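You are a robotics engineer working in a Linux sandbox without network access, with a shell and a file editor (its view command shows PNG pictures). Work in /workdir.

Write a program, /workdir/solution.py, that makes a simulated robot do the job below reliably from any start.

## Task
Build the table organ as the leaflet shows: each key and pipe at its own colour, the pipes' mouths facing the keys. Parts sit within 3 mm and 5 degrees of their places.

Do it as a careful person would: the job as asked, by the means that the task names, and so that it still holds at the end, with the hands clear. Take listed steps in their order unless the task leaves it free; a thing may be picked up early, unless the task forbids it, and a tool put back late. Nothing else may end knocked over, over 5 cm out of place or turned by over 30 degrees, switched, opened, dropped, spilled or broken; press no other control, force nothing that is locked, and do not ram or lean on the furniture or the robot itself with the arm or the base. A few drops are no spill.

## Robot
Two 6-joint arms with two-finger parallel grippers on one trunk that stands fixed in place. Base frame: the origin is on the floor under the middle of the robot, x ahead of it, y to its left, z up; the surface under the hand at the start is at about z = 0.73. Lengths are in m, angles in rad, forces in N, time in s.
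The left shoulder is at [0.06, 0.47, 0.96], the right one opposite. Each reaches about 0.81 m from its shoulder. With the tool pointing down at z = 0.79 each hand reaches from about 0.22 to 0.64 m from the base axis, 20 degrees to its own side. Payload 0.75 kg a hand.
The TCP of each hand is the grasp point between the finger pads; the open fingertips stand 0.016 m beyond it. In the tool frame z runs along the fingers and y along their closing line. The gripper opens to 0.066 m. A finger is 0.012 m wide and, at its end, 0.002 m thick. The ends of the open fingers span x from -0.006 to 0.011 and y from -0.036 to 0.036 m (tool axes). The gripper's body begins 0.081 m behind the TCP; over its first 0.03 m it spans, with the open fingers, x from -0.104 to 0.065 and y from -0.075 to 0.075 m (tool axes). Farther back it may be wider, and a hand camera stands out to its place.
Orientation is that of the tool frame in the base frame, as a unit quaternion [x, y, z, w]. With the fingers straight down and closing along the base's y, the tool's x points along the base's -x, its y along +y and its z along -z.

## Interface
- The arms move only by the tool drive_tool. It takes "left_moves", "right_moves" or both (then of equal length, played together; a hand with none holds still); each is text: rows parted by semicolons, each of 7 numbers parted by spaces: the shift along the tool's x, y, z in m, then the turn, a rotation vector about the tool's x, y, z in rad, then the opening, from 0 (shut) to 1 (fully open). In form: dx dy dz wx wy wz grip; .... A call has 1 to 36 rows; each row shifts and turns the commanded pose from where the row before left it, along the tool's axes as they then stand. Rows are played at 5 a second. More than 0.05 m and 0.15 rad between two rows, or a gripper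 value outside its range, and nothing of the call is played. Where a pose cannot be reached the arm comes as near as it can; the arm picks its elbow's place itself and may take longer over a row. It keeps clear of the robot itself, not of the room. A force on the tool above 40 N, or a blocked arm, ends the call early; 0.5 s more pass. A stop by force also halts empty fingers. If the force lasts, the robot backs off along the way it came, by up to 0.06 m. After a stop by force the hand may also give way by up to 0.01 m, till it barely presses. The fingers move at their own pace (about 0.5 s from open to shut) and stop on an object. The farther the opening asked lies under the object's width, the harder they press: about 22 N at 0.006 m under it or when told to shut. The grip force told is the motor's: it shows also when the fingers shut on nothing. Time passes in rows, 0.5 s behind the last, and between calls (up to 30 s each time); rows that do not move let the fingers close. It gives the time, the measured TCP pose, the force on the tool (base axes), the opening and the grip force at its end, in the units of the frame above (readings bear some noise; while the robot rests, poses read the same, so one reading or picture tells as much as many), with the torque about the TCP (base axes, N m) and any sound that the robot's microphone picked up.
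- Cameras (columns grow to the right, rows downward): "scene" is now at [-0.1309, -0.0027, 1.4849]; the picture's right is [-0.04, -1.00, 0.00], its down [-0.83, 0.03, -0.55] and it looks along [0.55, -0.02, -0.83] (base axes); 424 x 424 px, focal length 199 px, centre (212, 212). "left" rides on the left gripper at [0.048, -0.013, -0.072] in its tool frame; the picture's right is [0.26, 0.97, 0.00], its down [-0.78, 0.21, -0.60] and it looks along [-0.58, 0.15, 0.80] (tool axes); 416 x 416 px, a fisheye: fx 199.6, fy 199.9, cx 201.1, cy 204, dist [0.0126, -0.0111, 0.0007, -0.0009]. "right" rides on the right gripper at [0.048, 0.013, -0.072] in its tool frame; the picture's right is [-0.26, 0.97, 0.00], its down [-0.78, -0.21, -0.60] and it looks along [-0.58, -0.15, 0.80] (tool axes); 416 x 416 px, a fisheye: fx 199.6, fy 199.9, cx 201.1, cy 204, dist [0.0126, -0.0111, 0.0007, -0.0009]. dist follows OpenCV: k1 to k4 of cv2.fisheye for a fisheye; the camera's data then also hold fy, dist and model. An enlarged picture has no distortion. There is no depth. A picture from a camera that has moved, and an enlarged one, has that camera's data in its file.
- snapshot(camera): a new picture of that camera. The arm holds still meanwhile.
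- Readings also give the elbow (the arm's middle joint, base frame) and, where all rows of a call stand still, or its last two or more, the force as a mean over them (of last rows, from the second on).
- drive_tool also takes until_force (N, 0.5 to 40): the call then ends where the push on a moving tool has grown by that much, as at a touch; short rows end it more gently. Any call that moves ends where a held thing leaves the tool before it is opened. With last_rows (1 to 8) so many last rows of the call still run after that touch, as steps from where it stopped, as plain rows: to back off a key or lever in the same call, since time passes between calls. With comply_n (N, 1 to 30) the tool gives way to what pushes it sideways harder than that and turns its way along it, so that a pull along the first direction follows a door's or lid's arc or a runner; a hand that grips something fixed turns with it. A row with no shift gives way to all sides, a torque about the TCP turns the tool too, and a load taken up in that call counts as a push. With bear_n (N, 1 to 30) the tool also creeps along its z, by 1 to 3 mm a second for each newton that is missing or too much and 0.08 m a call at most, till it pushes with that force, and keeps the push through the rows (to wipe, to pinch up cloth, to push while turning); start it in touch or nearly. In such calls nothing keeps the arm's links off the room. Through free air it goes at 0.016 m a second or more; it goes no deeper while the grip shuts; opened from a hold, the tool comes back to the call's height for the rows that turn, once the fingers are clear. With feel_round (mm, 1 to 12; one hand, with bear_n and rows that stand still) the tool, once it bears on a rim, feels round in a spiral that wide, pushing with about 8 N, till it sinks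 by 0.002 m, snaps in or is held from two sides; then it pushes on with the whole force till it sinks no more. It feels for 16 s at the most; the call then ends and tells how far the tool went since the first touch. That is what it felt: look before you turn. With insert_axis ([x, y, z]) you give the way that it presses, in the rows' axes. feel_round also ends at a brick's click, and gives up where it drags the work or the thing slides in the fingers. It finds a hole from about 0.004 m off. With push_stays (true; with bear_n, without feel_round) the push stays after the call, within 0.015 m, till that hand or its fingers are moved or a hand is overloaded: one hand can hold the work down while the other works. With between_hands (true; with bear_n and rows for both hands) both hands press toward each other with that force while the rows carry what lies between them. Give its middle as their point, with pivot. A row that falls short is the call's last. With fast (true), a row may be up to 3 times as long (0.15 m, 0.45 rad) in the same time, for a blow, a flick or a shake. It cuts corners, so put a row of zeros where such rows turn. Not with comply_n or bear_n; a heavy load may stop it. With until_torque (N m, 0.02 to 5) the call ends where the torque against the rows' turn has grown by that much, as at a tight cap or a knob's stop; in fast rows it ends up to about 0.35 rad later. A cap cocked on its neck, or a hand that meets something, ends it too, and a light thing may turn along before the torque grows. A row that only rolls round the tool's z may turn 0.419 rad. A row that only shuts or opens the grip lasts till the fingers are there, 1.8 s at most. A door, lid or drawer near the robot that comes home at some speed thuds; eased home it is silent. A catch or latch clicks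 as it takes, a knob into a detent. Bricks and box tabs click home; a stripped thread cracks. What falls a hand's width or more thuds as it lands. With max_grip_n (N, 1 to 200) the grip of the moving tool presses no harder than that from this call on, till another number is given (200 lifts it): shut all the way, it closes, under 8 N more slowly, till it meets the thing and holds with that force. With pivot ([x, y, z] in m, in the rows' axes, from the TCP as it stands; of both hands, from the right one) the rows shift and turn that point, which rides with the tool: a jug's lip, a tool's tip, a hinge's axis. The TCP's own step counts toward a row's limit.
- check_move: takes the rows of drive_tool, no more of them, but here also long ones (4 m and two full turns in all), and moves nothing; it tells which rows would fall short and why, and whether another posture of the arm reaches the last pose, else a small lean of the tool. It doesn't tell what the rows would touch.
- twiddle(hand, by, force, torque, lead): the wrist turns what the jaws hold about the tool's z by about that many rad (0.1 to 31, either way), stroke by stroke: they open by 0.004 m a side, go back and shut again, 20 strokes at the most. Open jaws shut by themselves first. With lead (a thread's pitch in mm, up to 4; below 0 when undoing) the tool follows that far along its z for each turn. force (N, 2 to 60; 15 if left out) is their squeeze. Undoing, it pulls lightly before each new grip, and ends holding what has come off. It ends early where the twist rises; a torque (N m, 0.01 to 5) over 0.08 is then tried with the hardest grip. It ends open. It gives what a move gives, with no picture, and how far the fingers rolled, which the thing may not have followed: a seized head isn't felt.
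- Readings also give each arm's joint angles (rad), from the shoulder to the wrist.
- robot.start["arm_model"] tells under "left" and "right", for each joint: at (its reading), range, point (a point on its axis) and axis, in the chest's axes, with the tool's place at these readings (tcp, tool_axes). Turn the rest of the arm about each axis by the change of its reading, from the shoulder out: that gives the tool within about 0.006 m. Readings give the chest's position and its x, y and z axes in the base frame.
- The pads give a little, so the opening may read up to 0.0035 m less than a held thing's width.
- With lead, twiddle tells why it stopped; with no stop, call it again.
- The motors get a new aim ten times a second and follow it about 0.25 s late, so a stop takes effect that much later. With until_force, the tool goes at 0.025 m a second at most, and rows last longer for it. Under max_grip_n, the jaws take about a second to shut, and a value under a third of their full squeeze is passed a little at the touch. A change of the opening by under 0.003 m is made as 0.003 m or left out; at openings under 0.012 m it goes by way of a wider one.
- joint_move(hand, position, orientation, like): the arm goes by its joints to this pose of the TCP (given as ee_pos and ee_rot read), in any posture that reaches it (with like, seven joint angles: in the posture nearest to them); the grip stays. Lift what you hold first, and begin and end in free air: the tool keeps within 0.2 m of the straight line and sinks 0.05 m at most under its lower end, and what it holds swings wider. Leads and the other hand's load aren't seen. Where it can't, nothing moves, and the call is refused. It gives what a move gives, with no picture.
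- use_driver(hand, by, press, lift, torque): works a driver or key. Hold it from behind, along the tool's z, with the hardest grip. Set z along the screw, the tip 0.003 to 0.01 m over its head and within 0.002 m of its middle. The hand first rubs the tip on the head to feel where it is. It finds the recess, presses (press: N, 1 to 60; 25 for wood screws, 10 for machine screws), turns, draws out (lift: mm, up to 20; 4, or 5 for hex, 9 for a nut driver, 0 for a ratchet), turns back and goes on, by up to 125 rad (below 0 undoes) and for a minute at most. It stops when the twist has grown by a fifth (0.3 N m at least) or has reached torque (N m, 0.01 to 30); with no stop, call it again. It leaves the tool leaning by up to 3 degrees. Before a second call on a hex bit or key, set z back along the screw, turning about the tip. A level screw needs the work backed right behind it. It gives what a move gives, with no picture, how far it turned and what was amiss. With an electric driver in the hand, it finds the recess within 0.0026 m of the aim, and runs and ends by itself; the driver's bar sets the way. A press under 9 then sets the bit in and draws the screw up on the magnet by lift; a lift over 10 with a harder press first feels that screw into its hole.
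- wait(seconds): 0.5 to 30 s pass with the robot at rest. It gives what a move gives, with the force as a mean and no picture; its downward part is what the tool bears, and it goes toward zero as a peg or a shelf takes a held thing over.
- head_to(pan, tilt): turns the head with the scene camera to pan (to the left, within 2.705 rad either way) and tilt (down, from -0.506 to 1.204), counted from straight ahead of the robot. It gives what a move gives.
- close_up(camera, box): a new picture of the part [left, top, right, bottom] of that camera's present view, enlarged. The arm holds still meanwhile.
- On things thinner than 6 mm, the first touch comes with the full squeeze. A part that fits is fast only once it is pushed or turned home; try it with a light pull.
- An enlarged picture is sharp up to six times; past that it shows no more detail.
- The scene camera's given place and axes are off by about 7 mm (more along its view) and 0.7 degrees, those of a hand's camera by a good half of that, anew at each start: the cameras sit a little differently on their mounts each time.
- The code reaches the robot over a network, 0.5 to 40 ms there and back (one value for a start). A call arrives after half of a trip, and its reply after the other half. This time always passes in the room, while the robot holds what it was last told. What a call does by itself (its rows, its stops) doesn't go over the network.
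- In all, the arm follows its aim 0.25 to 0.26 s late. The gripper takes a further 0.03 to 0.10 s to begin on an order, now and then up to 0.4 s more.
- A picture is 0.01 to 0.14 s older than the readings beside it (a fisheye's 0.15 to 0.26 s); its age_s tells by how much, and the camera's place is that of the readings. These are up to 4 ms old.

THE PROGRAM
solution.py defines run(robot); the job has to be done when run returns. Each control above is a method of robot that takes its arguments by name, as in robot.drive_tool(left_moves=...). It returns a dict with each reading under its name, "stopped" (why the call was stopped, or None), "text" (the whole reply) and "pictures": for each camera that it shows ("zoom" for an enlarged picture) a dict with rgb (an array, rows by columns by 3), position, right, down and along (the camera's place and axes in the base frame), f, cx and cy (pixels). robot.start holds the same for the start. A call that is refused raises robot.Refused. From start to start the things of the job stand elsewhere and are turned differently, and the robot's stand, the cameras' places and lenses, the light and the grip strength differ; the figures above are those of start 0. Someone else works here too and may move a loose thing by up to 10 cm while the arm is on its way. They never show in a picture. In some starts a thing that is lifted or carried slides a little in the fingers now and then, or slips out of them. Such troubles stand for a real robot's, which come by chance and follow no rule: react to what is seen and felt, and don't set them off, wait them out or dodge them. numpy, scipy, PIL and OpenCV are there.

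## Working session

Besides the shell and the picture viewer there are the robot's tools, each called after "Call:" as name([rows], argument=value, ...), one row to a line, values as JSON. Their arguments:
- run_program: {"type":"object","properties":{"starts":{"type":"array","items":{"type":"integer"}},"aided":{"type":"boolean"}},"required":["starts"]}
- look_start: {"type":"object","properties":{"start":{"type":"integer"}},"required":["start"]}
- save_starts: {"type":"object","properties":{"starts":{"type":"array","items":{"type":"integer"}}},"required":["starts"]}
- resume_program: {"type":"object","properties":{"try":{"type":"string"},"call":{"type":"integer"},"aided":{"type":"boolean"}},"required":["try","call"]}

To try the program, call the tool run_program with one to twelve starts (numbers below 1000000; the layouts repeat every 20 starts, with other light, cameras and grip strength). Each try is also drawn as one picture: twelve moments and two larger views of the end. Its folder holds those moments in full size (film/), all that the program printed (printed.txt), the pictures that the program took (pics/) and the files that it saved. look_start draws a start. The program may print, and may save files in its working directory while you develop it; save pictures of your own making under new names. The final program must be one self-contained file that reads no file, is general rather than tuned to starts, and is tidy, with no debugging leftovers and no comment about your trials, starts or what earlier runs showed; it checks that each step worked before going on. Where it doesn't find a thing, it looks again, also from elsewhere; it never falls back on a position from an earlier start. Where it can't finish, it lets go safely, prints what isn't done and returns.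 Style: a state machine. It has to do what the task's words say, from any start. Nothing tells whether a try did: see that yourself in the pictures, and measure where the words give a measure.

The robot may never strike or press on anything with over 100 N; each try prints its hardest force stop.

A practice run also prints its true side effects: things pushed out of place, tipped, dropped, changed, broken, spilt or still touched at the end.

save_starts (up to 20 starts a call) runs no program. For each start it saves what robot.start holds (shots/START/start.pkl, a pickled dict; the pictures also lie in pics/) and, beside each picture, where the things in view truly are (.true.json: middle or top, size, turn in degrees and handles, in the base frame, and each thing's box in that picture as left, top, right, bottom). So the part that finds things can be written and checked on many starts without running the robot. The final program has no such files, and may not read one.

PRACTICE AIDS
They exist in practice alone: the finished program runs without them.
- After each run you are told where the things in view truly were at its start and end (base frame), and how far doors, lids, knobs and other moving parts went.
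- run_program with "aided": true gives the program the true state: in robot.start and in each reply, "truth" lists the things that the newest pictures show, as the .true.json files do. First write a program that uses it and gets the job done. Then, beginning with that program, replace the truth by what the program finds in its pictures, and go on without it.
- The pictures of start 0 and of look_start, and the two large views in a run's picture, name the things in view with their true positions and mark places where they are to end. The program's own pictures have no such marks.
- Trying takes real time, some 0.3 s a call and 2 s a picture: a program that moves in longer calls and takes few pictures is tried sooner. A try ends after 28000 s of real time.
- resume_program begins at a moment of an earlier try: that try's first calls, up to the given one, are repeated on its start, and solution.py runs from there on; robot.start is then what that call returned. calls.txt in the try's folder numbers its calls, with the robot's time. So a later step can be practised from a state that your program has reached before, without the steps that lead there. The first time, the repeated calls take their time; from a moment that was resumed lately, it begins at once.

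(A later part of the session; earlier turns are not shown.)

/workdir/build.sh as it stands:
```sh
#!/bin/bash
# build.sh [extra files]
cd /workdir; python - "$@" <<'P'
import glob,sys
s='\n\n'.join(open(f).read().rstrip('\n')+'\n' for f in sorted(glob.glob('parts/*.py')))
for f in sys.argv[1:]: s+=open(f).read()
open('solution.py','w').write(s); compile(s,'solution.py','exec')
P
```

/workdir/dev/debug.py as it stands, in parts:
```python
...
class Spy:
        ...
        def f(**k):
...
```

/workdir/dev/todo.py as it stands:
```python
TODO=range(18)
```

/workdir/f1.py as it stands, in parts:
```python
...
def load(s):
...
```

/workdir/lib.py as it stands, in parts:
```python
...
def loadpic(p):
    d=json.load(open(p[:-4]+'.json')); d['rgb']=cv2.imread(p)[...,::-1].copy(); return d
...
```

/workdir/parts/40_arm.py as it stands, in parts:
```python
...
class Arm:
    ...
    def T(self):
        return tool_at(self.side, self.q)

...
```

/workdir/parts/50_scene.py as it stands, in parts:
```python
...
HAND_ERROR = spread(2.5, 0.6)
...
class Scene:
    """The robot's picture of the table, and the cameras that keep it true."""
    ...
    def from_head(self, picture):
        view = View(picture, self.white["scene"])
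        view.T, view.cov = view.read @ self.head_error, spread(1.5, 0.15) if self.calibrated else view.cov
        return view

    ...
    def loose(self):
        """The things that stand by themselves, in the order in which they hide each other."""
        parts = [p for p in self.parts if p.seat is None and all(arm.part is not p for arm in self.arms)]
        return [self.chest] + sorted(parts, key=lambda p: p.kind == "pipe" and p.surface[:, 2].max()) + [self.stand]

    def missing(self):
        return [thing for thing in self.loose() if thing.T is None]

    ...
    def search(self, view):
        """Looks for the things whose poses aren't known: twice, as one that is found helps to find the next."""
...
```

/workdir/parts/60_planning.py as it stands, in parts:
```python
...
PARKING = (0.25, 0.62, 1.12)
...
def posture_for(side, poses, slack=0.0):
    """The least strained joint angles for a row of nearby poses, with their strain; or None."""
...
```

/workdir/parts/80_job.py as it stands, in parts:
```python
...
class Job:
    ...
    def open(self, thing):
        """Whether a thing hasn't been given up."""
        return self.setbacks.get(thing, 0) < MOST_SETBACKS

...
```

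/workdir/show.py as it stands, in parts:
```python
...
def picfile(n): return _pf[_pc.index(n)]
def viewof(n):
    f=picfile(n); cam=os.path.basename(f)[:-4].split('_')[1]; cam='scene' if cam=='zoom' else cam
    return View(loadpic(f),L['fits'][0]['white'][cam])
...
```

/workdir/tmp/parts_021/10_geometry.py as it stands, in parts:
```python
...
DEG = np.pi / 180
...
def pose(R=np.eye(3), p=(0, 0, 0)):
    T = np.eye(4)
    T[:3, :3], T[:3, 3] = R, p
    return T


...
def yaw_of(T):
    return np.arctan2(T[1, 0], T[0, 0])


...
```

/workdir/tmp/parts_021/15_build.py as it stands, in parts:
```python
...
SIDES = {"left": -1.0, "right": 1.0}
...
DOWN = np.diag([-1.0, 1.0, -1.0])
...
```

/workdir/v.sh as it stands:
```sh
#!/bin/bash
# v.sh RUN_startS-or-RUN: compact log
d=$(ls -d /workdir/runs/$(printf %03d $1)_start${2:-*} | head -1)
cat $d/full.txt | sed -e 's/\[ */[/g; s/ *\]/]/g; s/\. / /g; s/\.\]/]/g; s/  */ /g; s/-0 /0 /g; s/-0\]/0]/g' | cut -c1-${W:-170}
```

```bash
cd /workdir && cat lib.py; echo ------; cat t15.py; echo ------; cat t14.py; ls runs/021_start30/pics | sed -n 1,60p | tr '\n' ' '; ./v.sh 21 30 | head -12
```

```text
import numpy as np, cv2, pickle, json, glob, time, sys
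from scipy.spatial.transform import Rotation
for _f in sorted(glob.glob('/workdir/parts/*.py')):
    exec(compile(open(_f).read(),_f,'exec'))
np.set_printoptions(suppress=True,linewidth=200)
J6=[0,1,3,4,5,6]
def loadpic(p):
    d=json.load(open(p[:-4]+'.json')); d['rgb']=cv2.imread(p)[...,::-1].copy(); return d
def save(n,im): cv2.imwrite(n,np.ascontiguousarray(im[...,::-1]))
def rgb8(v,g=1.0): return (255*np.clip(v.image*0.8,0,1)**g).astype(np.uint8)
def grid(ims,cols,h=424,names=None):
    ims=[np.ascontiguousarray(cv2.resize(i,(int(round(i.shape[1]*h/i.shape[0])),h),interpolation=cv2.INTER_AREA if i.shape[0]>h else cv2.INTER_CUBIC)) for i in ims]
    w=max(i.shape[1] for i in ims); ims=[np.pad(i,((0,0),(0,w-i.shape[1]),(0,0))) for i in ims]
    for i,n in zip(ims,names or []): cv2.putText(i,str(n),(3,14),0,0.45,(255,255,0),1)
    while len(ims)%cols: ims.append(np.zeros_like(ims[0]))
    return np.vstack([np.hstack(ims[i:i+cols]) for i in range(0,len(ims),cols)])
def rectify(v,M,xr,yr,res,z=0,g=1.0):
    Xg,Yg=np.meshgrid(np.arange(xr[0],xr[1],res),np.arange(yr[1],yr[0],-res))
    uv=v.project(apply(M,np.stack([Xg,Yg,np.full_like(Xg,z)],-1))).astype(np.float32)
    return cv2.remap(rgb8(v,g),uv[...,0],uv[...,1],cv2.INTER_CUBIC)
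def ruled(im,xr,yr,res,step=10):
    im=np.ascontiguousarray(im); o=im.copy()
    for x in range(int(np.ceil(xr[0]*1e3/step))*step,int(xr[1]*1e3),step):
        u=int(round((x/1e3-xr[0])/res)); cv2.line(o,(u,0),(u,im.shape[0]),(0,255,255))
        if x%(2*step)==0: cv2.putText(im,str(x),(u-10,12),0,0.38,(0,0,255)); cv2.putText(o,str(x),(u-10,12),0,0.38,(0,0,255))
    for y in range(int(np.ceil(yr[0]*1e3/step))*step,int(yr[1]*1e3),step):
        u=int(round((yr[1]-y/1e3)/res)); cv2.line(o,(0,u),(im.shape[1],u),(0,255,255))
        if y%(2*step)==0: cv2.putText(im,str(y),(2,u+3),0,0.38,(0,0,255)); cv2.putText(o,str(y),(2,u+3),0,0.38,(0,0,255))
    return (im*0.8+o*0.2).astype(np.uint8)
def rr(v,M,xr,yr,res,step=10,g=1.0):
    xr=np.array(xr)*MM; yr=np.array(yr)*MM; return ruled(rectify(v,M,xr,yr,res*MM,0,g),xr,yr,res*MM,step)
def readT(r,h): return pose(Rotation.from_quat(r[h+'_ee_rot']).as_matrix(),r[h+'_ee_pos'])
def overlay(v,items,s=2,im=None):
    if im is None: im=cv2.resize(rgb8(v,0.8),None,fx=s,fy=s,interpolation=cv2.INTER_CUBIC)
    for it in items:
        shape,T=it[:2]; cover=it[2] if len(it)>2 else Boxes()
        line=Outline(v,shape,T,cover)
        if len(line.points)<2: continue
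        off,q,sh=edge_offsets(v,line,1.2)
        for u,o,qq,h in zip(line.uv,off,q,sh):
            col=(0,255,0) if (qq>0.2 and abs(o)<1) else (0,128,255) if h else (255,0,255)
            cv2.circle(im,tuple(np.round(((u+0.5)*s-0.5)*4).astype(int)),4,col,-1,cv2.LINE_AA,2)
    return im
def truthposes(t): return {x['name']:flat(*x['centre'],x['yaw']*DEG) for x in t}
def ba(make,params,views,free=None,iters=5,reach=1.5,prior=3.0,verbose=True):
    """views: list of [view,T,cover,(T0,cov)]; make(**params)->Shape"""
    params=dict(params); free=free or list(params)
    for it in range(iters):
        S=make(**params); dS=[]
        for k in free:
            for e in (1e-4,-1e-4):
                S2=make(**{**params,k:params[k]+e})
                if len(S2.points)==len(S.points): break
            dS.append((S2.points-S.points)/e)
        H=np.eye(len(free))/prior**2; g=np.zeros(len(free)); res=[]
        for V in views:
            v,T,cover=V[:3]; T0,cov=V[3] if len(V)>3 else (T,spread(20,10))
            V[1]=T=refine(v,S,T,T0,cov,cover,reaches=(2.5,reach) if it==0 else (reach,)).T
            line=Outline(v,S,T,cover)
            if len(line.points)<8: continue
            off,q,_=edge_offsets(v,line,reach); J=edge_jacobian(v,line,T)
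            w=np.clip(2*q-0.2,0,1)*np.where(line.grazing,0.2,1); off=np.where(w>0,off,0); w=w/(1+(off/0.7)**2)**2/0.36
            P=np.stack([(J[:,:3]*d[line.index]).sum(1) for d in dS],1)
            st=np.linalg.inv(cov); A=np.linalg.inv(J.T@(J*w[:,None])+st); B=J.T@(P*w[:,None])
            H+=P.T@(P*w[:,None])-B.T@A@B; g+=P.T@(w*off)-B.T@A@(J.T@(w*off)-st@to_twist(inv(T0)@T)); res+=list(off[w>0.5])
        d=np.linalg.solve(H,g)
        for k,x in zip(free,d): params[k]+=x
    sd=np.sqrt(np.diag(np.linalg.inv(H)))
    if verbose: print(' '.join('%s=%.2f(%.2f)'%(k,params[k],s) for k,s in zip(free,sd)),'rms %.3f n %d'%(np.std(res),len(res)))
    return params
------
import sys
exec(open('show.py').read().split("if __name__")[0])
F=L['fits']; name=sys.argv[2]; u=np.r_[[MM]*3,[DEG]*3]; P=TH[name]
for i,f in enumerate(F):
    if f['name']==name and i+2<len(F) and F[i+1]['name']=='chest' and F[i-1]['name']=='chest' and F[i+2]['name']==name and F[i+2]['pic']==f['pic']:
        D=inv(F[i+1]['T'])@f['T']; D2=inv(F[i-1]['T'])@F[i+2]['T']; H=P.home_near(D); mid=np.array([0,0,.0185 if P.kind=='bridge' else .008 if P.kind=='key' else PIPE_HEIGHTS[COLOURS.index(name.split()[0])]/2e3])
        Dt=inv(F[i-1]['truth'][0])@f['truth'][0] if f['truth'] and F[i-1]['truth'] else np.eye(4)
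        r=lambda D:(to_twist(inv(H)@D)[3:]/DEG).round(1); m=lambda D:((apply(D,mid)-apply(H,mid))*1e3).round(1)
        print(f['pic'],'hand',m(D),r(D),'head',m(D2),r(D2),'true',m(Dt).round(0),f['truth'] and f['truth'][1])
------
import sys
exec(open('show.py').read().split("if __name__")[0])
pic=int(sys.argv[2]); u=np.r_[[MM]*3,[DEG]*3]
for f in L['fits']:
    if f['pic']==pic and f['ok'] and f['truth']:
        W=f['cam']@f['T']; print('%-12s'%f['name'],((W[:3,3]-f['truth'][0][:3,3])*1e3).round(1),'tilt %.1f'%(tilt_of(W)/DEG),'%.2f'%f['share'],W[:2,3].round(2))
000_left.json 000_left.png 000_right.json 000_right.png 000_scene.json 000_scene.png 003_scene.json 003_scene.png 012_zoom.json 012_zoom.png 013_zoom.json 013_zoom.png 014_zoom.json 014_zoom.png 023_left.json 023_left.png 028_left.json 028_left.png 031_left.json 031_left.png 037_left.json 037_left.png 053_right.json 053_right.png 061_right.json 061_right.png 067_right.json 067_right.png 072_right.json 072_right.png 078_zoom.json 078_zoom.png 079_zoom.json 079_zoom.png 080_zoom.json 080_zoom.png 081_zoom.json 081_zoom.png 086_left.json 086_left.png 089_left.json 089_left.png 093_left.json 093_left.png 1000_zoom.json 1000_zoom.png 1001_zoom.json 1001_zoom.png 1002_zoom.json 1002_zoom.png 1006_zoom.json 1006_zoom.png 1007_zoom.json 1007_zoom.png 1008_zoom.json 1008_zoom.png 100_right.json 100_right.png 1012_left.json 1012_left.png survey [13] missing ['purple pipe', 'teal pipe', 'orange pipe'] chest [540.63 -140.85] -92.0
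calibrated [65] [array([-8., -10., 5., 3., 4., 39]), array([0., -4., 1., 16., -30., 21])] [array([1.6, -1.5, -0.4, 0.9, 4.3, 3.3]), array([-3.4, -2.3, -3.2, 0.9, -1 , 3.6
survey [68] missing ['purple pipe', 'teal pipe', 'orange pipe'] chest [547.88 -145.54] -92.2
looked [121] missing ['orange pipe']
[125 137s] red key: right tip[0 -14 6] z[0 0.2 -1] x[0 1 0.2] q[0.2 1 0.9 -0.1 1 -2.6] gap16 cost0.13
 closed [142] w19.1 off [0 0.2 -0.1 0.1 -0.5 0.1]
 STOPPED 143 drive_tool stopped in row 8 (right hand): the held thing left the tool; the commanded pose is now the measured one
Setback: the right arm was stopped: stopped in row 8 (right hand): the held thing left the tool; the commanded pose is now the measured one.
survey [152] missing ['orange pipe'] chest [547.88 -145.56] -92.2
looked [204] missing ['orange pipe']
[208 222s] red key: right tip[4 10 7] z[1 -0.2 0] x[-0.2 -1 0] q[0.2 1 0.9 -0.1 1 -2.5] gap16 cost0.09
 closed [225] w15.1 off [-0.3 -1.1 -0.1 0 0.2 0]
```

```bash
cd /workdir && head -12 tmp/mock_19_0.txt | cut -c1-220; grep -n -B3 -A6 "Setback" tmp/mock_9_0.txt | cut -c1-220
```

```text
[62] red key: right tip[  0. -14.   6.] z[ 0.   0.2 -1. ] q[0.2 1.  1.1 0.2 1.1 1.8] gap16 cost0.08
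  next 
Setback: the red key can't be taken to its place as it is held.
   ## 85 aside
[92] red key: right tip[  0. -32.   9.] z[ 0.   0.8 -0.6] q[ 0.2  0.9  1.5  1.6  0.7 -2.2] gap16 cost0.54
  next right tip[  0. -32.   8.] z[-0.   0.8 -0.6] q[ 0.8  0.3  1.6  0.6  0.9 -1.1] gap14 cost0.37 | left tip[ 0. 10.  6.] z[ 0.  -0.2 -1. ] q[0.9 0.5 1.4 0.6 0.8 2.2] gap14 cost0.00
  next left tip[ 0. 10.  6.] z[-0.  -0.2 -1. ] q[0.6 0.8 1.1 0.1 1.4 0.6] gap14 cost0.23
[159] orange key: right tip[ 0. 10.  7.] z[ 0.  -0.6 -0.8] q[0.2 0.6 1.9 0.3 1.1 0.3] gap16 cost0.17
  next right tip[0. 9. 7.] z[ 0.  -0.6 -0.8] q[ 0.8  0.7  1.8 -0.3 -1.1  1.8] gap14 cost0.21 | left tip[  0. -32.   7.] z[ 0.   0.6 -0.8] q[ 1.2  0.6  1.9 -1.9  1.3 -2.4] gap14 cost0.00
  next left tip[  0. -32.   7.] z[ 0.   0.6 -0.8] q[ 1.   0.6  1.7 -0.8  0.7 -1.5] gap9 cost0.53
[234] yellow key: right tip[ 0. 10.  8.] z[ 0.  -0.7 -0.7] q[-0.3  0.7  2.   1.7  0.6 -2.4] gap16 cost0.24
  next right tip[-0. 10.  8.] z[-0.  -0.7 -0.7] q[ 0.9  0.4  1.5  0.1  0.9 -0.3] gap14 cost0.43 | left tip[  0. -32.   7.] z[ 0.   0.4 -0.9] q[0.7 0.6 1.3 0.9 1.1 1.5] gap14 cost0.00
19-  next right tip[ -0. -32.   4.] z[-0.  0. -1.] q[ 0.6  0.9  0.9  0.   1.3 -1. ] gap9 cost0.56
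20-[448] pink key: right tip[ 0. 10.  6.] z[ 0.  -0.2 -1. ] q[ 0.4  0.9  1.2 -0.1  0.9  0.4] gap16 cost0.06
21-  next 
22:Setback: the pink key can't be taken to its place as it is held.
23-   ## 471 aside
24-[477] pink key: right tip[  0. -14.   6.] z[ 0.   0.2 -1. ] q[ 0.1  1.1  0.7  0.2  1.3 -1.9] gap16 cost0.67
25-  next right tip[ -0. -14.   6.] z[ 0.   0.2 -1. ] q[ 0.5  1.   0.7  0.2  1.3 -1.1] gap9 cost1.07
26-[524] key rail: right tip[ 0.  0. 23.] z[ 0.  0. -1.] q[ 0.3  0.7  1.5  0.   0.9 -1.5] gap16 cost0.00
27-  next right tip[ 0. -0. 23.] z[-0. -0. -1.] q[ 0.8  0.8  1.2 -0.   1.2 -2.4] gap14 cost1.93
28-[573] pipe rack: right tip[36.  0. 31.] z[ 0.5  0.  -0.9] q[0.1 0.6 1.9 0.7 0.9 0.9] gap16 cost0.19
--
46-  next right tip[  0.  -5. 121.] z[-0.   0.8 -0.6] q[ 0.5  0.8  1.   0.9  1.  -1.5] gap5 cost1.72
47-[1027] pink pipe: left tip[  0.   0. 112.] z[ 0.  0. -1.] q[ 0.6  0.6  1.4 -0.   1.2 -2.4] gap16 cost0.05
48-  next 
49:Setback: the pink pipe can't be taken to its place as it is held.
50-   ## 1062 aside
51-[1068] pink pipe: left tip[ 0.  1. 89.] z[0.  0.8 0.6] q[ 0.2  0.6  2.   2.6 -1.  -0.4] gap16 cost0.14
52-  next left tip[ 0.  1. 89.] z[0.  0.8 0.6] q[ 0.5  0.4  1.5  0.7  1.  -1.7] gap14 cost1.00 | right tip[  0.  -5. 116.] z[ 0.   0.8 -0.6] q[0.9 0.6 0.9 0.  0.9 2.7] gap14 cost0.00
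53-  next right tip[ -0.  -5. 116.] z[ 0.   0.8 -0.6] q[ 0.5  1.   0.7  0.9  1.1 -1.4] gap5 cost2.61
54-The organ is built.
```

```bash
cd /workdir && cat show.py | head -20; cat > t19.py <<'E'
# search smoke test: t19.py RUN.START tile1 [handpics]
import sys
exec(open('show.py').read().split("if __name__")[0])
class FR: pass
R=FR(); R.start=pickle.load(open('shots/%d/start.pkl'%(int(sys.argv[1].split('.')[1])%20),'rb')); sc=Scene(R); sc.white=L['fits'][0]['white']; sc.calibrated=True
for a in sc.arms: a.read=posture_for(a.side,[pose(DOWN,np.array(PARKING)*(1,-SIDES[a.side],1))])[1][0]
n=int(sys.argv[2]); tiles=[loadpic(glob.glob(D+'/pics/%03d_zoom.png'%(n+k))[0]) for k in range(3)]
v=sc.from_head({**tiles[0],'rgb':np.hstack([t['rgb'] for t in tiles])}); cams={f['pic']:f['cam'] for f in L['fits']}
k=min(cams,key=lambda p:abs(p-n-2)); print('cam',k); v.T=[f['cam'] for f in L['fits'] if f['pic']==int(sys.argv[3])][0]
t=time.time(); sc.search(v); print([x.name for x in sc.missing()],'%.1fs'%(time.time()-t))
for x in sc.loose():
    if x.T is not None: print(x.name,(x.T[:3,3]*1e3).round(0),round(yaw_of(x.T)/DEG),end='; ')
E
grep -n "^D\b\|^D=\|D=" show.py | head; python - <<'E'
import pickle
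L=pickle.load(open('/workdir/runs/021_start30/log.pkl','rb')); print(sorted({f['pic'] for f in L['fits']})[:30])
E
```

```text
exec(open('lib.py').read())
import os
_a=sys.argv[1].split('.'); run=sorted(glob.glob('runs/%03d_start%s'%(int(_a[0]),_a[1] if len(_a)>1 else '*')))[0]; L=pickle.load(open(run+'/log.pkl','rb'))
TH={t.name:t for t in make_parts()+[make_chest()]}
_pc=[int(l.split()[0]) for l in open(run+'/calls.txt') if l.split()[-1] in('snapshot','close_up')]
_pf=[f for f in sorted(glob.glob(run+'/pics/*.png'),key=lambda f:int(os.path.basename(f).split('_')[0])) if not os.path.basename(f).startswith('000')]
assert len(_pc)==len(_pf),(len(_pc),len(_pf))
def picfile(n): return _pf[_pc.index(n)]
def viewof(n):
    f=picfile(n); cam=os.path.basename(f)[:-4].split('_')[1]; cam='scene' if cam=='zoom' else cam
    return View(loadpic(f),L['fits'][0]['white'][cam])
if __name__=='__main__':
    ims=[];names=[]
    for n in map(int,sys.argv[2].split(',')):
        v=viewof(n); F=[f for f in L['fits'] if f['pic']==n]; s=832/v.image.shape[0]
        ims.append(overlay(v,[(TH[f['name']].shape,f['T'],Boxes(*f['cover'])) for f in F],s)); names.append('%d '%n+' '.join('%s %.2f'%(f['name'][:7],f['share']) for f in F))
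    c=int(sys.argv[3]) if len(sys.argv)>3 else min(3,len(ims))
    save('tmp/show.png',grid(ims,c,min(832,1500//c),names))
[13, 20, 24, 27, 32, 45, 51, 56, 60, 65, 68, 72, 125, 134, 137, 141, 152, 208, 217, 220, 224, 228, 234, 240, 245, 252, 308, 364, 372, 375]
```

```bash
cd /workdir && cat > t19.py <<'E'
# search smoke test: t19.py RUN.START overviewPic [handpics]
import sys
exec(open('show.py').read().split("if __name__")[0])
class FR: pass
R=FR(); R.start=pickle.load(open('shots/%d/start.pkl'%(int(sys.argv[1].split('.')[1])%20),'rb')); sc=Scene(R); sc.white=L['fits'][0]['white']; sc.calibrated=True
for a in sc.arms: a.read=posture_for(a.side,[pose(DOWN,np.array(PARKING)*(1,-SIDES[a.side],1))])[1][0]
n=int(sys.argv[2]); tiles=[loadpic(picfile(n-2+k)) for k in range(3)]; cams={f['pic']:f['cam'] for f in L['fits']}
v=sc.from_head({**tiles[0],'rgb':np.hstack([t['rgb'] for t in tiles])}); v.T=cams[n]
t=time.time(); sc.search(v); print([x.name for x in sc.missing()],'%.1fs'%(time.time()-t))
for n in map(int,sys.argv[3:]):
    v=viewof(n); v.T=cams.get(n,v.T); v.cov=HAND_ERROR; t=time.time(); sc.search(v); print(n,[x.name for x in sc.missing()],'%.1fs'%(time.time()-t))
for x in sc.loose():
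    if x.T is not None: print(x.name,(x.T[:3,3]*1e3).round(0),round(yaw_of(x.T)/DEG),end='; ')
E
python t19.py 21.30 68 72 2>&1 | tail -8; python t19.py 21.29 68 2>&1 | tail -3;  ./v.sh 21 29 | head -4;  ./v.sh 21 38 | head -4
```

```text
['purple pipe'] 5.3s
72 [] 0.2s
chest [ 548. -146.  796.] -92; red key [ 673. -383.  730.] -109; orange key [ 332. -464.  730.] 18; yellow key [ 566. -577.  730.] -86; green key [ 408. -373.  730.] -95; teal key [ 466. -505.  730.] 51; blue key [ 641. -499.  730.] -45; purple key [ 424. -430.  730.] -77; pink key [ 562. -420.  730.] -90; key rail [ 322. -204.  730.] -90; pipe rack [ 401. -111.  730.] -87; pink pipe [506. 192. 736.] -116; purple pipe [562. 294. 736.] -136; blue pipe [478. 141. 736.] -106; teal pipe [533. 243. 736.] -126; green pipe [596. 208. 736.] -98; yellow pipe [541. 106. 736.] -114; orange pipe [624. 259. 736.] -133; red pipe [569. 157. 736.] -110; pipe stand [551. 200. 730.] -119;                                        ~~~~~~~^^^^^^^
  File "<string>", line 8, in picfile
ValueError: 66 is not in list
 nofit 13 teal key 0.37 27
 nofit 13 teal key 0.38 28
 nofit 13 green pipe 0.48 49
 nofit 13 green pipe 0.45 46
survey [12] missing [] chest [530.18 -20.41] -176.4
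calibrated [70] [array([-13., -12., 9., 21., -20., 34]), array([-6., -8., 6., 28., -34., -21])] [array([0.9, -1.9, -4.1, -1 , 2.5, 5.2]), array([5.9, -4 , -5.9, 2 , -1 , 
survey [73] missing [] chest [534.7 -12.36] -176.3
pull [73] right tip[170 -8 -7] z[0 0 -1] x[0 1 0] q[1 0.9 1 0 1.2 -0.7] gap7 cost0.18 [-74.99 -0.65]
```

```bash
cd /workdir && ./build.sh dev/debug.py dev/todo.py
```

```text
(no output)
```

Call:
run_program(starts=[44,46,47,51,54,59])

```text
start 44: the program ran to its end; ended at 1177 s after 1221 calls; force stops 0; side effects: organ pipe is still touched; organ pipe does not stay where it was left; picture: runs/022_start44/film.png
truly, at the start (base frame, m): organ wind chest middle [0.491, -0.014, 0.769], turned -87.0 degrees; black key rail middle [0.263, -0.049, 0.748], turned -88.0 degrees; pipe rack board middle [0.326, 0.024, 0.75], turned -92.0 degrees; red organ key middle [0.601, -0.303, 0.738], turned -62.0 degrees; orange organ key middle [0.354, -0.395, 0.738], turned -96.0 degrees; yellow organ key middle [0.562, -0.482, 0.738], turned -30.0 degrees; green organ key middle [0.363, -0.254, 0.738], turned -96.0 degrees; teal organ key middle [0.441, -0.523, 0.738], turned 109.0 degrees; blue organ key middle [0.517, -0.33, 0.738], turned -12.0 degrees; purple organ key middle [0.361, -0.312, 0.738], turned -82.0 degrees; pink organ key middle [0.483, -0.229, 0.738], turned 76.0 degrees; red lipped organ pipe middle [0.586, 0.307, 0.841], turned -89.0 degrees; orange lipped organ pipe middle [0.6, 0.423, 0.833], turned -111.0 degrees; yellow lipped organ pipe middle [0.58, 0.25, 0.825], turned -92.0 degrees; green lipped organ pipe middle [0.593, 0.365, 0.821], turned -77.0 degrees; teal lipped organ pipe middle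 [0.522, 0.374, 0.815], turned -103.0 degrees
truly, at the end (base frame, m): organ wind chest middle [0.492, -0.013, 0.769], turned -87.0 degrees; black key rail middle [0.484, -0.013, 0.804], turned -87.0 degrees; pipe rack board middle [0.549, -0.011, 0.806], turned -87.0 degrees; red organ key middle [0.601, -0.303, 0.738], turned -62.0 degrees; orange organ key middle [0.448, 0.075, 0.804], turned -87.0 degrees; yellow organ key middle [0.45, 0.039, 0.804], turned -86.0 degrees; green organ key middle [0.452, 0.004, 0.804], turned -87.0 degrees; teal organ key middle [0.454, -0.033, 0.804], turned -87.0 degrees; blue organ key middle [0.456, -0.068, 0.804], turned -87.0 degrees; purple organ key middle [0.457, -0.104, 0.804], turned -88.0 degrees; pink organ key middle [0.459, -0.141, 0.804], turned -87.0 degrees; red lipped organ pipe middle [0.539, 0.113, 0.891], turned -113.0 degrees; orange lipped organ pipe middle [0.67, 0.153, 0.993], turned -134.0 degrees; yellow lipped organ pipe middle [0.545, 0.043, 0.875], turned -89.0 degrees; green lipped organ pipe middle [0.546, 0.007, 0.872], turned -87.0 degrees; teal lipped organ pipe middle [0.522, 0.374, 0.815], turned -103.0 degrees
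Setback: the red key isn't where it was.
Setback: the red key isn't where it was.
Setback: the red key isn't where it was.
Setback: the red key isn't where it was.
Setback: the red key isn't where it was.
Setback: the yellow key isn't where it was.
Setback: the blue key doesn't go in.
Setback: the purple key isn't in the hand as it should be.
Setback: the key rail doesn't go in.
Setback: the key rail doesn't go in.
Setback: the key rail doesn't go in.
Setback: the pipe rack doesn't go in.
Setback: the left arm was stopped: stopped in row 33 (left hand): the arm was blocked; the commanded pose is now the measured one.
Not in place: red key, orange pipe, teal pipe, blue pipe, purple pipe, pink pipe.
real 1657s cpu 175s

start 46: the program ran to its end; ended at 1620 s after 1667 calls; force stops 0; side effects: none; picture: runs/022_start46/film.png
truly, at the start (base frame, m): organ wind chest middle [0.479, 0.02, 0.769], turned -92.0 degrees; black key rail middle [0.266, -0.018, 0.748], turned -95.0 degrees; pipe rack board middle [0.346, 0.0, 0.75], turned -91.0 degrees; red organ key middle [0.498, -0.258, 0.738], turned -73.0 degrees; orange organ key middle [0.432, -0.409, 0.738], turned -89.0 degrees; yellow organ key middle [0.534, -0.482, 0.738], turned -127.0 degrees; green organ key middle [0.339, -0.236, 0.738], turned 112.0 degrees; teal organ key middle [0.411, -0.498, 0.738], turned -52.0 degrees; blue organ key middle [0.469, -0.342, 0.738], turned -113.0 degrees; purple organ key middle [0.335, -0.309, 0.738], turned -106.0 degrees; pink organ key middle [0.58, -0.268, 0.738], turned 171.0 degrees; red lipped organ pipe middle [0.382, 0.302, 0.841], turned -108.0 degrees; orange lipped organ pipe middle [0.434, 0.407, 0.833], turned -130.0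 degrees; yellow lipped organ pipe middle [0.357, 0.25, 0.825], turned -111.0 degrees; green lipped organ pipe middle [0.408, 0.354, 0.821], turned -96.0 degrees; teal lipped organ pipe middle [0.343, 0.386, 0.815], turned -122.0 degrees
truly, at the end (base frame, m): organ wind chest middle [0.479, 0.02, 0.769], turned -92.0 degrees; black key rail middle [0.471, 0.02, 0.804], turned -92.0 degrees; pipe rack board middle [0.535, 0.018, 0.806], turned -92.0 degrees; red organ key middle [0.446, 0.147, 0.804], turned -93.0 degrees; orange organ key middle [0.541, 0.477, 0.738], turned -129.0 degrees; yellow organ key middle [0.441, 0.075, 0.804], turned -92.0 degrees; green organ key middle [0.44, 0.039, 0.804], turned -92.0 degrees; teal organ key middle [0.439, 0.003, 0.804], turned -93.0 degrees; blue organ key middle [0.438, -0.032, 0.804], turned -93.0 degrees; purple organ key middle [0.435, -0.068, 0.804], turned -93.0 degrees; pink organ key middle [0.434, -0.105, 0.804], turned -93.0 degrees; red lipped organ pipe middle [0.382, 0.302, 0.841], turned -108.0 degrees; orange lipped organ pipe middle [0.434, 0.407, 0.833], turned -130.0 degrees; yellow lipped organ pipe middle [0.357, 0.25, 0.825], turned -111.0 degrees; green lipped organ pipe middle [0.408, 0.354, 0.821], turned -96.0 degrees; teal lipped organ pipe middle [0.343, 0.386, 0.815], turned -122.0 degrees
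Setback: the red key isn't in the hand as it should be.
Setback: the red key isn't in the hand as it should be.
Setback: the red key isn't in the hand as it should be.
Setback: the orange key has left the hand.
Setback: the right arm was stopped: stopped (right hand): the held thing left the tool; the commanded pose is now the measured one.
Setback: the orange key can't be taken to its place as it is held.
Setback: the orange key isn't to be seen.
Setback: the orange key isn't to be seen.
Setback: the green key doesn't sit right.
Setback: no hand can reach the red pipe.
Setback: no hand can reach the red pipe.
Setback: no hand can reach the red pipe.
   onchest 1664 pipe rack [ 0.5  0.1 -0.1  0.   0.   0.1] 0.99/284 0.99/284 
Not in place: orange key, red pipe, orange pipe, yellow pipe, green pipe, teal pipe, blue pipe, purple pipe, pink pipe.
real 1988s cpu 283s

start 47: the program ran to its end; ended at 1231 s after 1280 calls; force stops 0; side effects: none; picture: runs/022_start47/film.png
truly, at the start (base frame, m): organ wind chest middle [0.507, -0.026, 0.769], turned -90.0 degrees; black key rail middle [0.269, -0.088, 0.748], turned -92.0 degrees; pipe rack board middle [0.333, 0.051, 0.75], turned -92.0 degrees; red organ key middle [0.539, -0.341, 0.738], turned -73.0 degrees; orange organ key middle [0.335, -0.45, 0.738], turned -168.0 degrees; yellow organ key middle [0.471, -0.484, 0.738], turned -147.0 degrees; green organ key middle [0.355, -0.179, 0.738], turned -77.0 degrees; teal organ key middle [0.407, -0.467, 0.738], turned 6.0 degrees; blue organ key middle [0.361, -0.283, 0.738], turned -112.0 degrees; purple organ key middle [0.414, -0.363, 0.738], turned -97.0 degrees; pink organ key middle [0.541, -0.261, 0.738], turned -93.0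 degrees; red lipped organ pipe middle [0.558, 0.262, 0.841], turned -92.0 degrees; orange lipped organ pipe middle [0.579, 0.377, 0.833], turned -114.0 degrees; yellow lipped organ pipe middle [0.547, 0.205, 0.825], turned -95.0 degrees; green lipped organ pipe middle [0.568, 0.319, 0.821], turned -80.0 degrees; teal lipped organ pipe middle [0.497, 0.332, 0.815], turned -106.0 degrees
truly, at the end (base frame, m): organ wind chest middle [0.507, -0.026, 0.769], turned -90.0 degrees; black key rail middle [0.499, -0.026, 0.805], turned 90.0 degrees; pipe rack board middle [0.562, -0.026, 0.806], turned -90.0 degrees; red organ key middle [0.467, 0.1, 0.804], turned -90.0 degrees; orange organ key middle [0.466, 0.063, 0.804], turned -90.0 degrees; yellow organ key middle [0.468, 0.027, 0.804], turned -90.0 degrees; green organ key middle [0.467, -0.008, 0.804], turned -90.0 degrees; teal organ key middle [0.467, -0.045, 0.804], turned -90.0 degrees; blue organ key middle [0.467, -0.08, 0.804], turned -90.0 degrees; purple organ key middle [0.466, -0.117, 0.804], turned -90.0 degrees; pink organ key middle [0.468, -0.152, 0.804], turned -90.0 degrees; red lipped organ pipe middle [0.562, 0.1, 0.891], turned -89.0 degrees; orange lipped organ pipe middle [0.561, 0.064, 0.883], turned -91.0 degrees; yellow lipped organ pipe middle [0.561, 0.028, 0.875], turned -91.0 degrees; green lipped organ pipe middle [0.561, -0.009, 0.872], turned -90.0 degrees; teal lipped organ pipe middle [0.561, -0.044, 0.865], turned -90.0 degrees
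Setback: the red key can't be taken to its place as it is held.
Setback: the yellow key isn't where it was.
Setback: the red pipe doesn't sit right.
   onchest 1278 pink pipe [ 0.2  0.1  0.2 -0.1  0.1 -0. ] 0.85/75 0.86/74 
The organ is built.
real 1685s cpu 152s

start 51: the program ran to its end; ended at 1492 s after 1517 calls; force stops 0; side effects: none; picture: runs/022_start51/film.png
truly, at the start (base frame, m): organ wind chest middle [0.545, 0.056, 0.769], turned -92.0 degrees; black key rail middle [0.3, 0.069, 0.748], turned -90.0 degrees; pipe rack board middle [0.391, 0.055, 0.75], turned -87.0 degrees; red organ key middle [0.556, -0.237, 0.738], turned -89.0 degrees; orange organ key middle [0.382, -0.287, 0.738], turned -85.0 degrees; yellow organ key middle [0.507, -0.414, 0.738], turned 50.0 degrees; green organ key middle [0.429, -0.174, 0.738], turned 118.0 degrees; teal organ key middle [0.348, -0.392, 0.738], turned 169.0 degrees; blue organ key middle [0.492, -0.339, 0.738], turned -98.0 degrees; purple organ key middle [0.425, -0.241, 0.738], turned -83.0 degrees; pink organ key middle [0.568, -0.175, 0.738], turned -75.0 degrees; red lipped organ pipe middle [0.474, 0.353, 0.841], turned -105.0 degrees; orange lipped organ pipe middle [0.52, 0.46, 0.833], turned -127.0 degrees; yellow lipped organ pipe middle [0.451, 0.3, 0.825], turned -108.0 degrees; green lipped organ pipe middle [0.497, 0.406, 0.821], turned -93.0 degrees; teal lipped organ pipe middle [0.431, 0.435, 0.815], turned -119.0 degrees
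truly, at the end (base frame, m): organ wind chest middle [0.545, 0.056, 0.769], turned -92.0 degrees; black key rail middle [0.538, 0.057, 0.805], turned -92.0 degrees; pipe rack board middle [0.602, 0.055, 0.806], turned -92.0 degrees; red organ key middle [0.508, 0.184, 0.804], turned -92.0 degrees; orange organ key middle [0.508, 0.147, 0.804], turned -92.0 degrees; yellow organ key middle [0.507, 0.112, 0.804], turned -92.0 degrees; green organ key middle [0.505, 0.076, 0.804], turned -92.0 degrees; teal organ key middle [0.504, 0.04, 0.804], turned -92.0 degrees; blue organ key middle [0.504, 0.004, 0.804], turned -92.0 degrees; purple organ key middle [0.502, -0.032, 0.804], turned -91.0 degrees; pink organ key middle [0.502, -0.068, 0.804], turned -91.0 degrees; red lipped organ pipe middle [0.603, 0.181, 0.891], turned -92.0 degrees; orange lipped organ pipe middle [0.602, 0.145, 0.883], turned -94.0 degrees; yellow lipped organ pipe middle [0.601, 0.109, 0.875], turned -92.0 degrees; green lipped organ pipe middle [0.6, 0.073, 0.872], turned -92.0 degrees; teal lipped organ pipe middle [0.599, 0.037, 0.865], turned -91.0 degrees
Setback: the red key can't be taken to its place as it is held.
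Setback: the teal key isn't where it was.
Setback: the green pipe doesn't sit right.
   onchest 1513 pink pipe [ 0.   0.1  0.1 -0.1  0.2  0. ] 0.78/79 0.78/79 
The organ is built.
real 2019s cpu 157s

start 54: the program ran to its end; ended at 1467 s after 1505 calls; force stops 0; side effects: none; picture: runs/022_start54/film.png
truly, at the start (base frame, m): organ wind chest middle [0.551, 0.0, 0.769], turned 156.0 degrees; black key rail middle [0.24, 0.034, 0.748], turned -92.0 degrees; pipe rack board middle [0.299, -0.08, 0.75], turned -92.0 degrees; red organ key middle [0.464, -0.342, 0.738], turned -96.0 degrees; orange organ key middle [0.25, -0.441, 0.738], turned 176.0 degrees; yellow organ key middle [0.457, -0.453, 0.738], turned 95.0 degrees; green organ key middle [0.275, -0.28, 0.738], turned -84.0 degrees; teal organ key middle [0.441, -0.534, 0.738], turned 73.0 degrees; blue organ key middle [0.432, -0.397, 0.738], turned -89.0 degrees; purple organ key middle [0.247, -0.326, 0.738], turned -91.0 degrees; pink organ key middle [0.375, -0.218, 0.738], turned -30.0 degrees; red lipped organ pipe middle [0.401, 0.301, 0.841], turned -70.0 degrees; orange lipped organ pipe middle [0.377, 0.415, 0.833], turned -92.0 degrees; yellow lipped organ pipe middle [0.414, 0.244, 0.825], turned -73.0 degrees; green lipped organ pipe middle [0.39, 0.357, 0.821], turned -58.0 degrees; teal lipped organ pipe middle [0.319, 0.343, 0.815], turned -84.0 degrees
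truly, at the end (base frame, m): organ wind chest middle [0.477, 0.024, 0.769], turned 163.0 degrees; black key rail middle [0.48, 0.032, 0.805], turned -17.0 degrees; pipe rack board middle [0.461, -0.029, 0.806], turned 163.0 degrees; red organ key middle [0.61, 0.027, 0.804], turned 163.0 degrees; orange organ key middle [0.575, 0.037, 0.804], turned 163.0 degrees; yellow organ key middle [0.541, 0.046, 0.804], turned 163.0 degrees; green organ key middle [0.507, 0.057, 0.804], turned 163.0 degrees; teal organ key middle [0.473, 0.068, 0.804], turned 163.0 degrees; blue organ key middle [0.437, 0.079, 0.804], turned 163.0 degrees; purple organ key middle [0.404, 0.089, 0.804], turned 163.0 degrees; pink organ key middle [0.369, 0.099, 0.804], turned 163.0 degrees; red lipped organ pipe middle [0.582, -0.064, 0.891], turned 163.0 degrees; orange lipped organ pipe middle [0.548, -0.054, 0.883], turned 164.0 degrees; yellow lipped organ pipe middle [0.513, -0.044, 0.875], turned 163.0 degrees; green lipped organ pipe middle [0.479, -0.033, 0.872], turned 164.0 degrees; teal lipped organ pipe middle [0.444, -0.022, 0.865], turned 163.0 degrees
Setback: the red key can't be taken to its place as it is held.
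Setback: the red key isn't in the hand as it should be.
Setback: the orange key isn't where it was.
Setback: the orange key can't be taken to its place as it is held.
Setback: the purple key doesn't go in.
   onchest 1497 pink pipe [ 0.   0.4  0.6  0.1 -0.7  0.1] 0.94/75 0.94/75 
The organ is built.
real 1938s cpu 170s

start 59: the program ran to its end; ended at 1284 s after 1332 calls; force stops 0; side effects: none; picture: runs/022_start59/film.png
truly, at the start (base frame, m): organ wind chest middle [0.484, 0.017, 0.769], turned -88.0 degrees; black key rail middle [0.249, -0.061, 0.748], turned -90.0 degrees; pipe rack board middle [0.298, 0.025, 0.75], turned -91.0 degrees; red organ key middle [0.601, -0.286, 0.738], turned -5.0 degrees; orange organ key middle [0.312, -0.347, 0.738], turned -110.0 degrees; yellow organ key middle [0.544, -0.481, 0.738], turned 125.0 degrees; green organ key middle [0.365, -0.218, 0.738], turned 100.0 degrees; teal organ key middle [0.324, -0.402, 0.738], turned 89.0 degrees; blue organ key middle [0.547, -0.392, 0.738], turned -124.0 degrees; purple organ key middle [0.428, -0.335, 0.738], turned -105.0 degrees; pink organ key middle [0.475, -0.246, 0.738], turned 93.0 degrees; red lipped organ pipe middle [0.512, 0.322, 0.841], turned -75.0 degrees; orange lipped organ pipe middle [0.497, 0.438, 0.833], turned -97.0 degrees; yellow lipped organ pipe middle [0.52, 0.265, 0.825], turned -78.0 degrees; green lipped organ pipe middle [0.505, 0.379, 0.821], turned -63.0 degrees; teal lipped organ pipe middle [0.433, 0.371, 0.815], turned -89.0 degrees
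truly, at the end (base frame, m): organ wind chest middle [0.484, 0.017, 0.769], turned -88.0 degrees; black key rail middle [0.476, 0.016, 0.805], turned -88.0 degrees; pipe rack board middle [0.54, 0.018, 0.806], turned -88.0 degrees; red organ key middle [0.439, 0.141, 0.804], turned -88.0 degrees; orange organ key middle [0.441, 0.105, 0.804], turned -88.0 degrees; yellow organ key middle [0.442, 0.069, 0.804], turned -88.0 degrees; green organ key middle [0.443, 0.033, 0.804], turned -88.0 degrees; teal organ key middle [0.445, -0.003, 0.804], turned -87.0 degrees; blue organ key middle [0.446, -0.039, 0.804], turned -88.0 degrees; purple organ key middle [0.448, -0.075, 0.804], turned -88.0 degrees; pink organ key middle [0.448, -0.111, 0.804], turned -87.0 degrees; red lipped organ pipe middle [0.533, 0.144, 0.891], turned -84.0 degrees; orange lipped organ pipe middle [0.535, 0.109, 0.883], turned -87.0 degrees; yellow lipped organ pipe middle [0.536, 0.072, 0.875], turned -88.0 degrees; green lipped organ pipe middle [0.538, 0.036, 0.872], turned -88.0 degrees; teal lipped organ pipe middle [0.539, 0.0, 0.865], turned -89.0 degrees
Setback: the red key isn't where it was.
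Setback: the left arm finds no free way.
Setback: the orange pipe doesn't sit right.
   onchest 1330 pink pipe [ 0.   0.2  0.2 -0.4  0.3  0.2] 0.79/56 0.79/56 
The organ is built.
real 1774s cpu 165s
```

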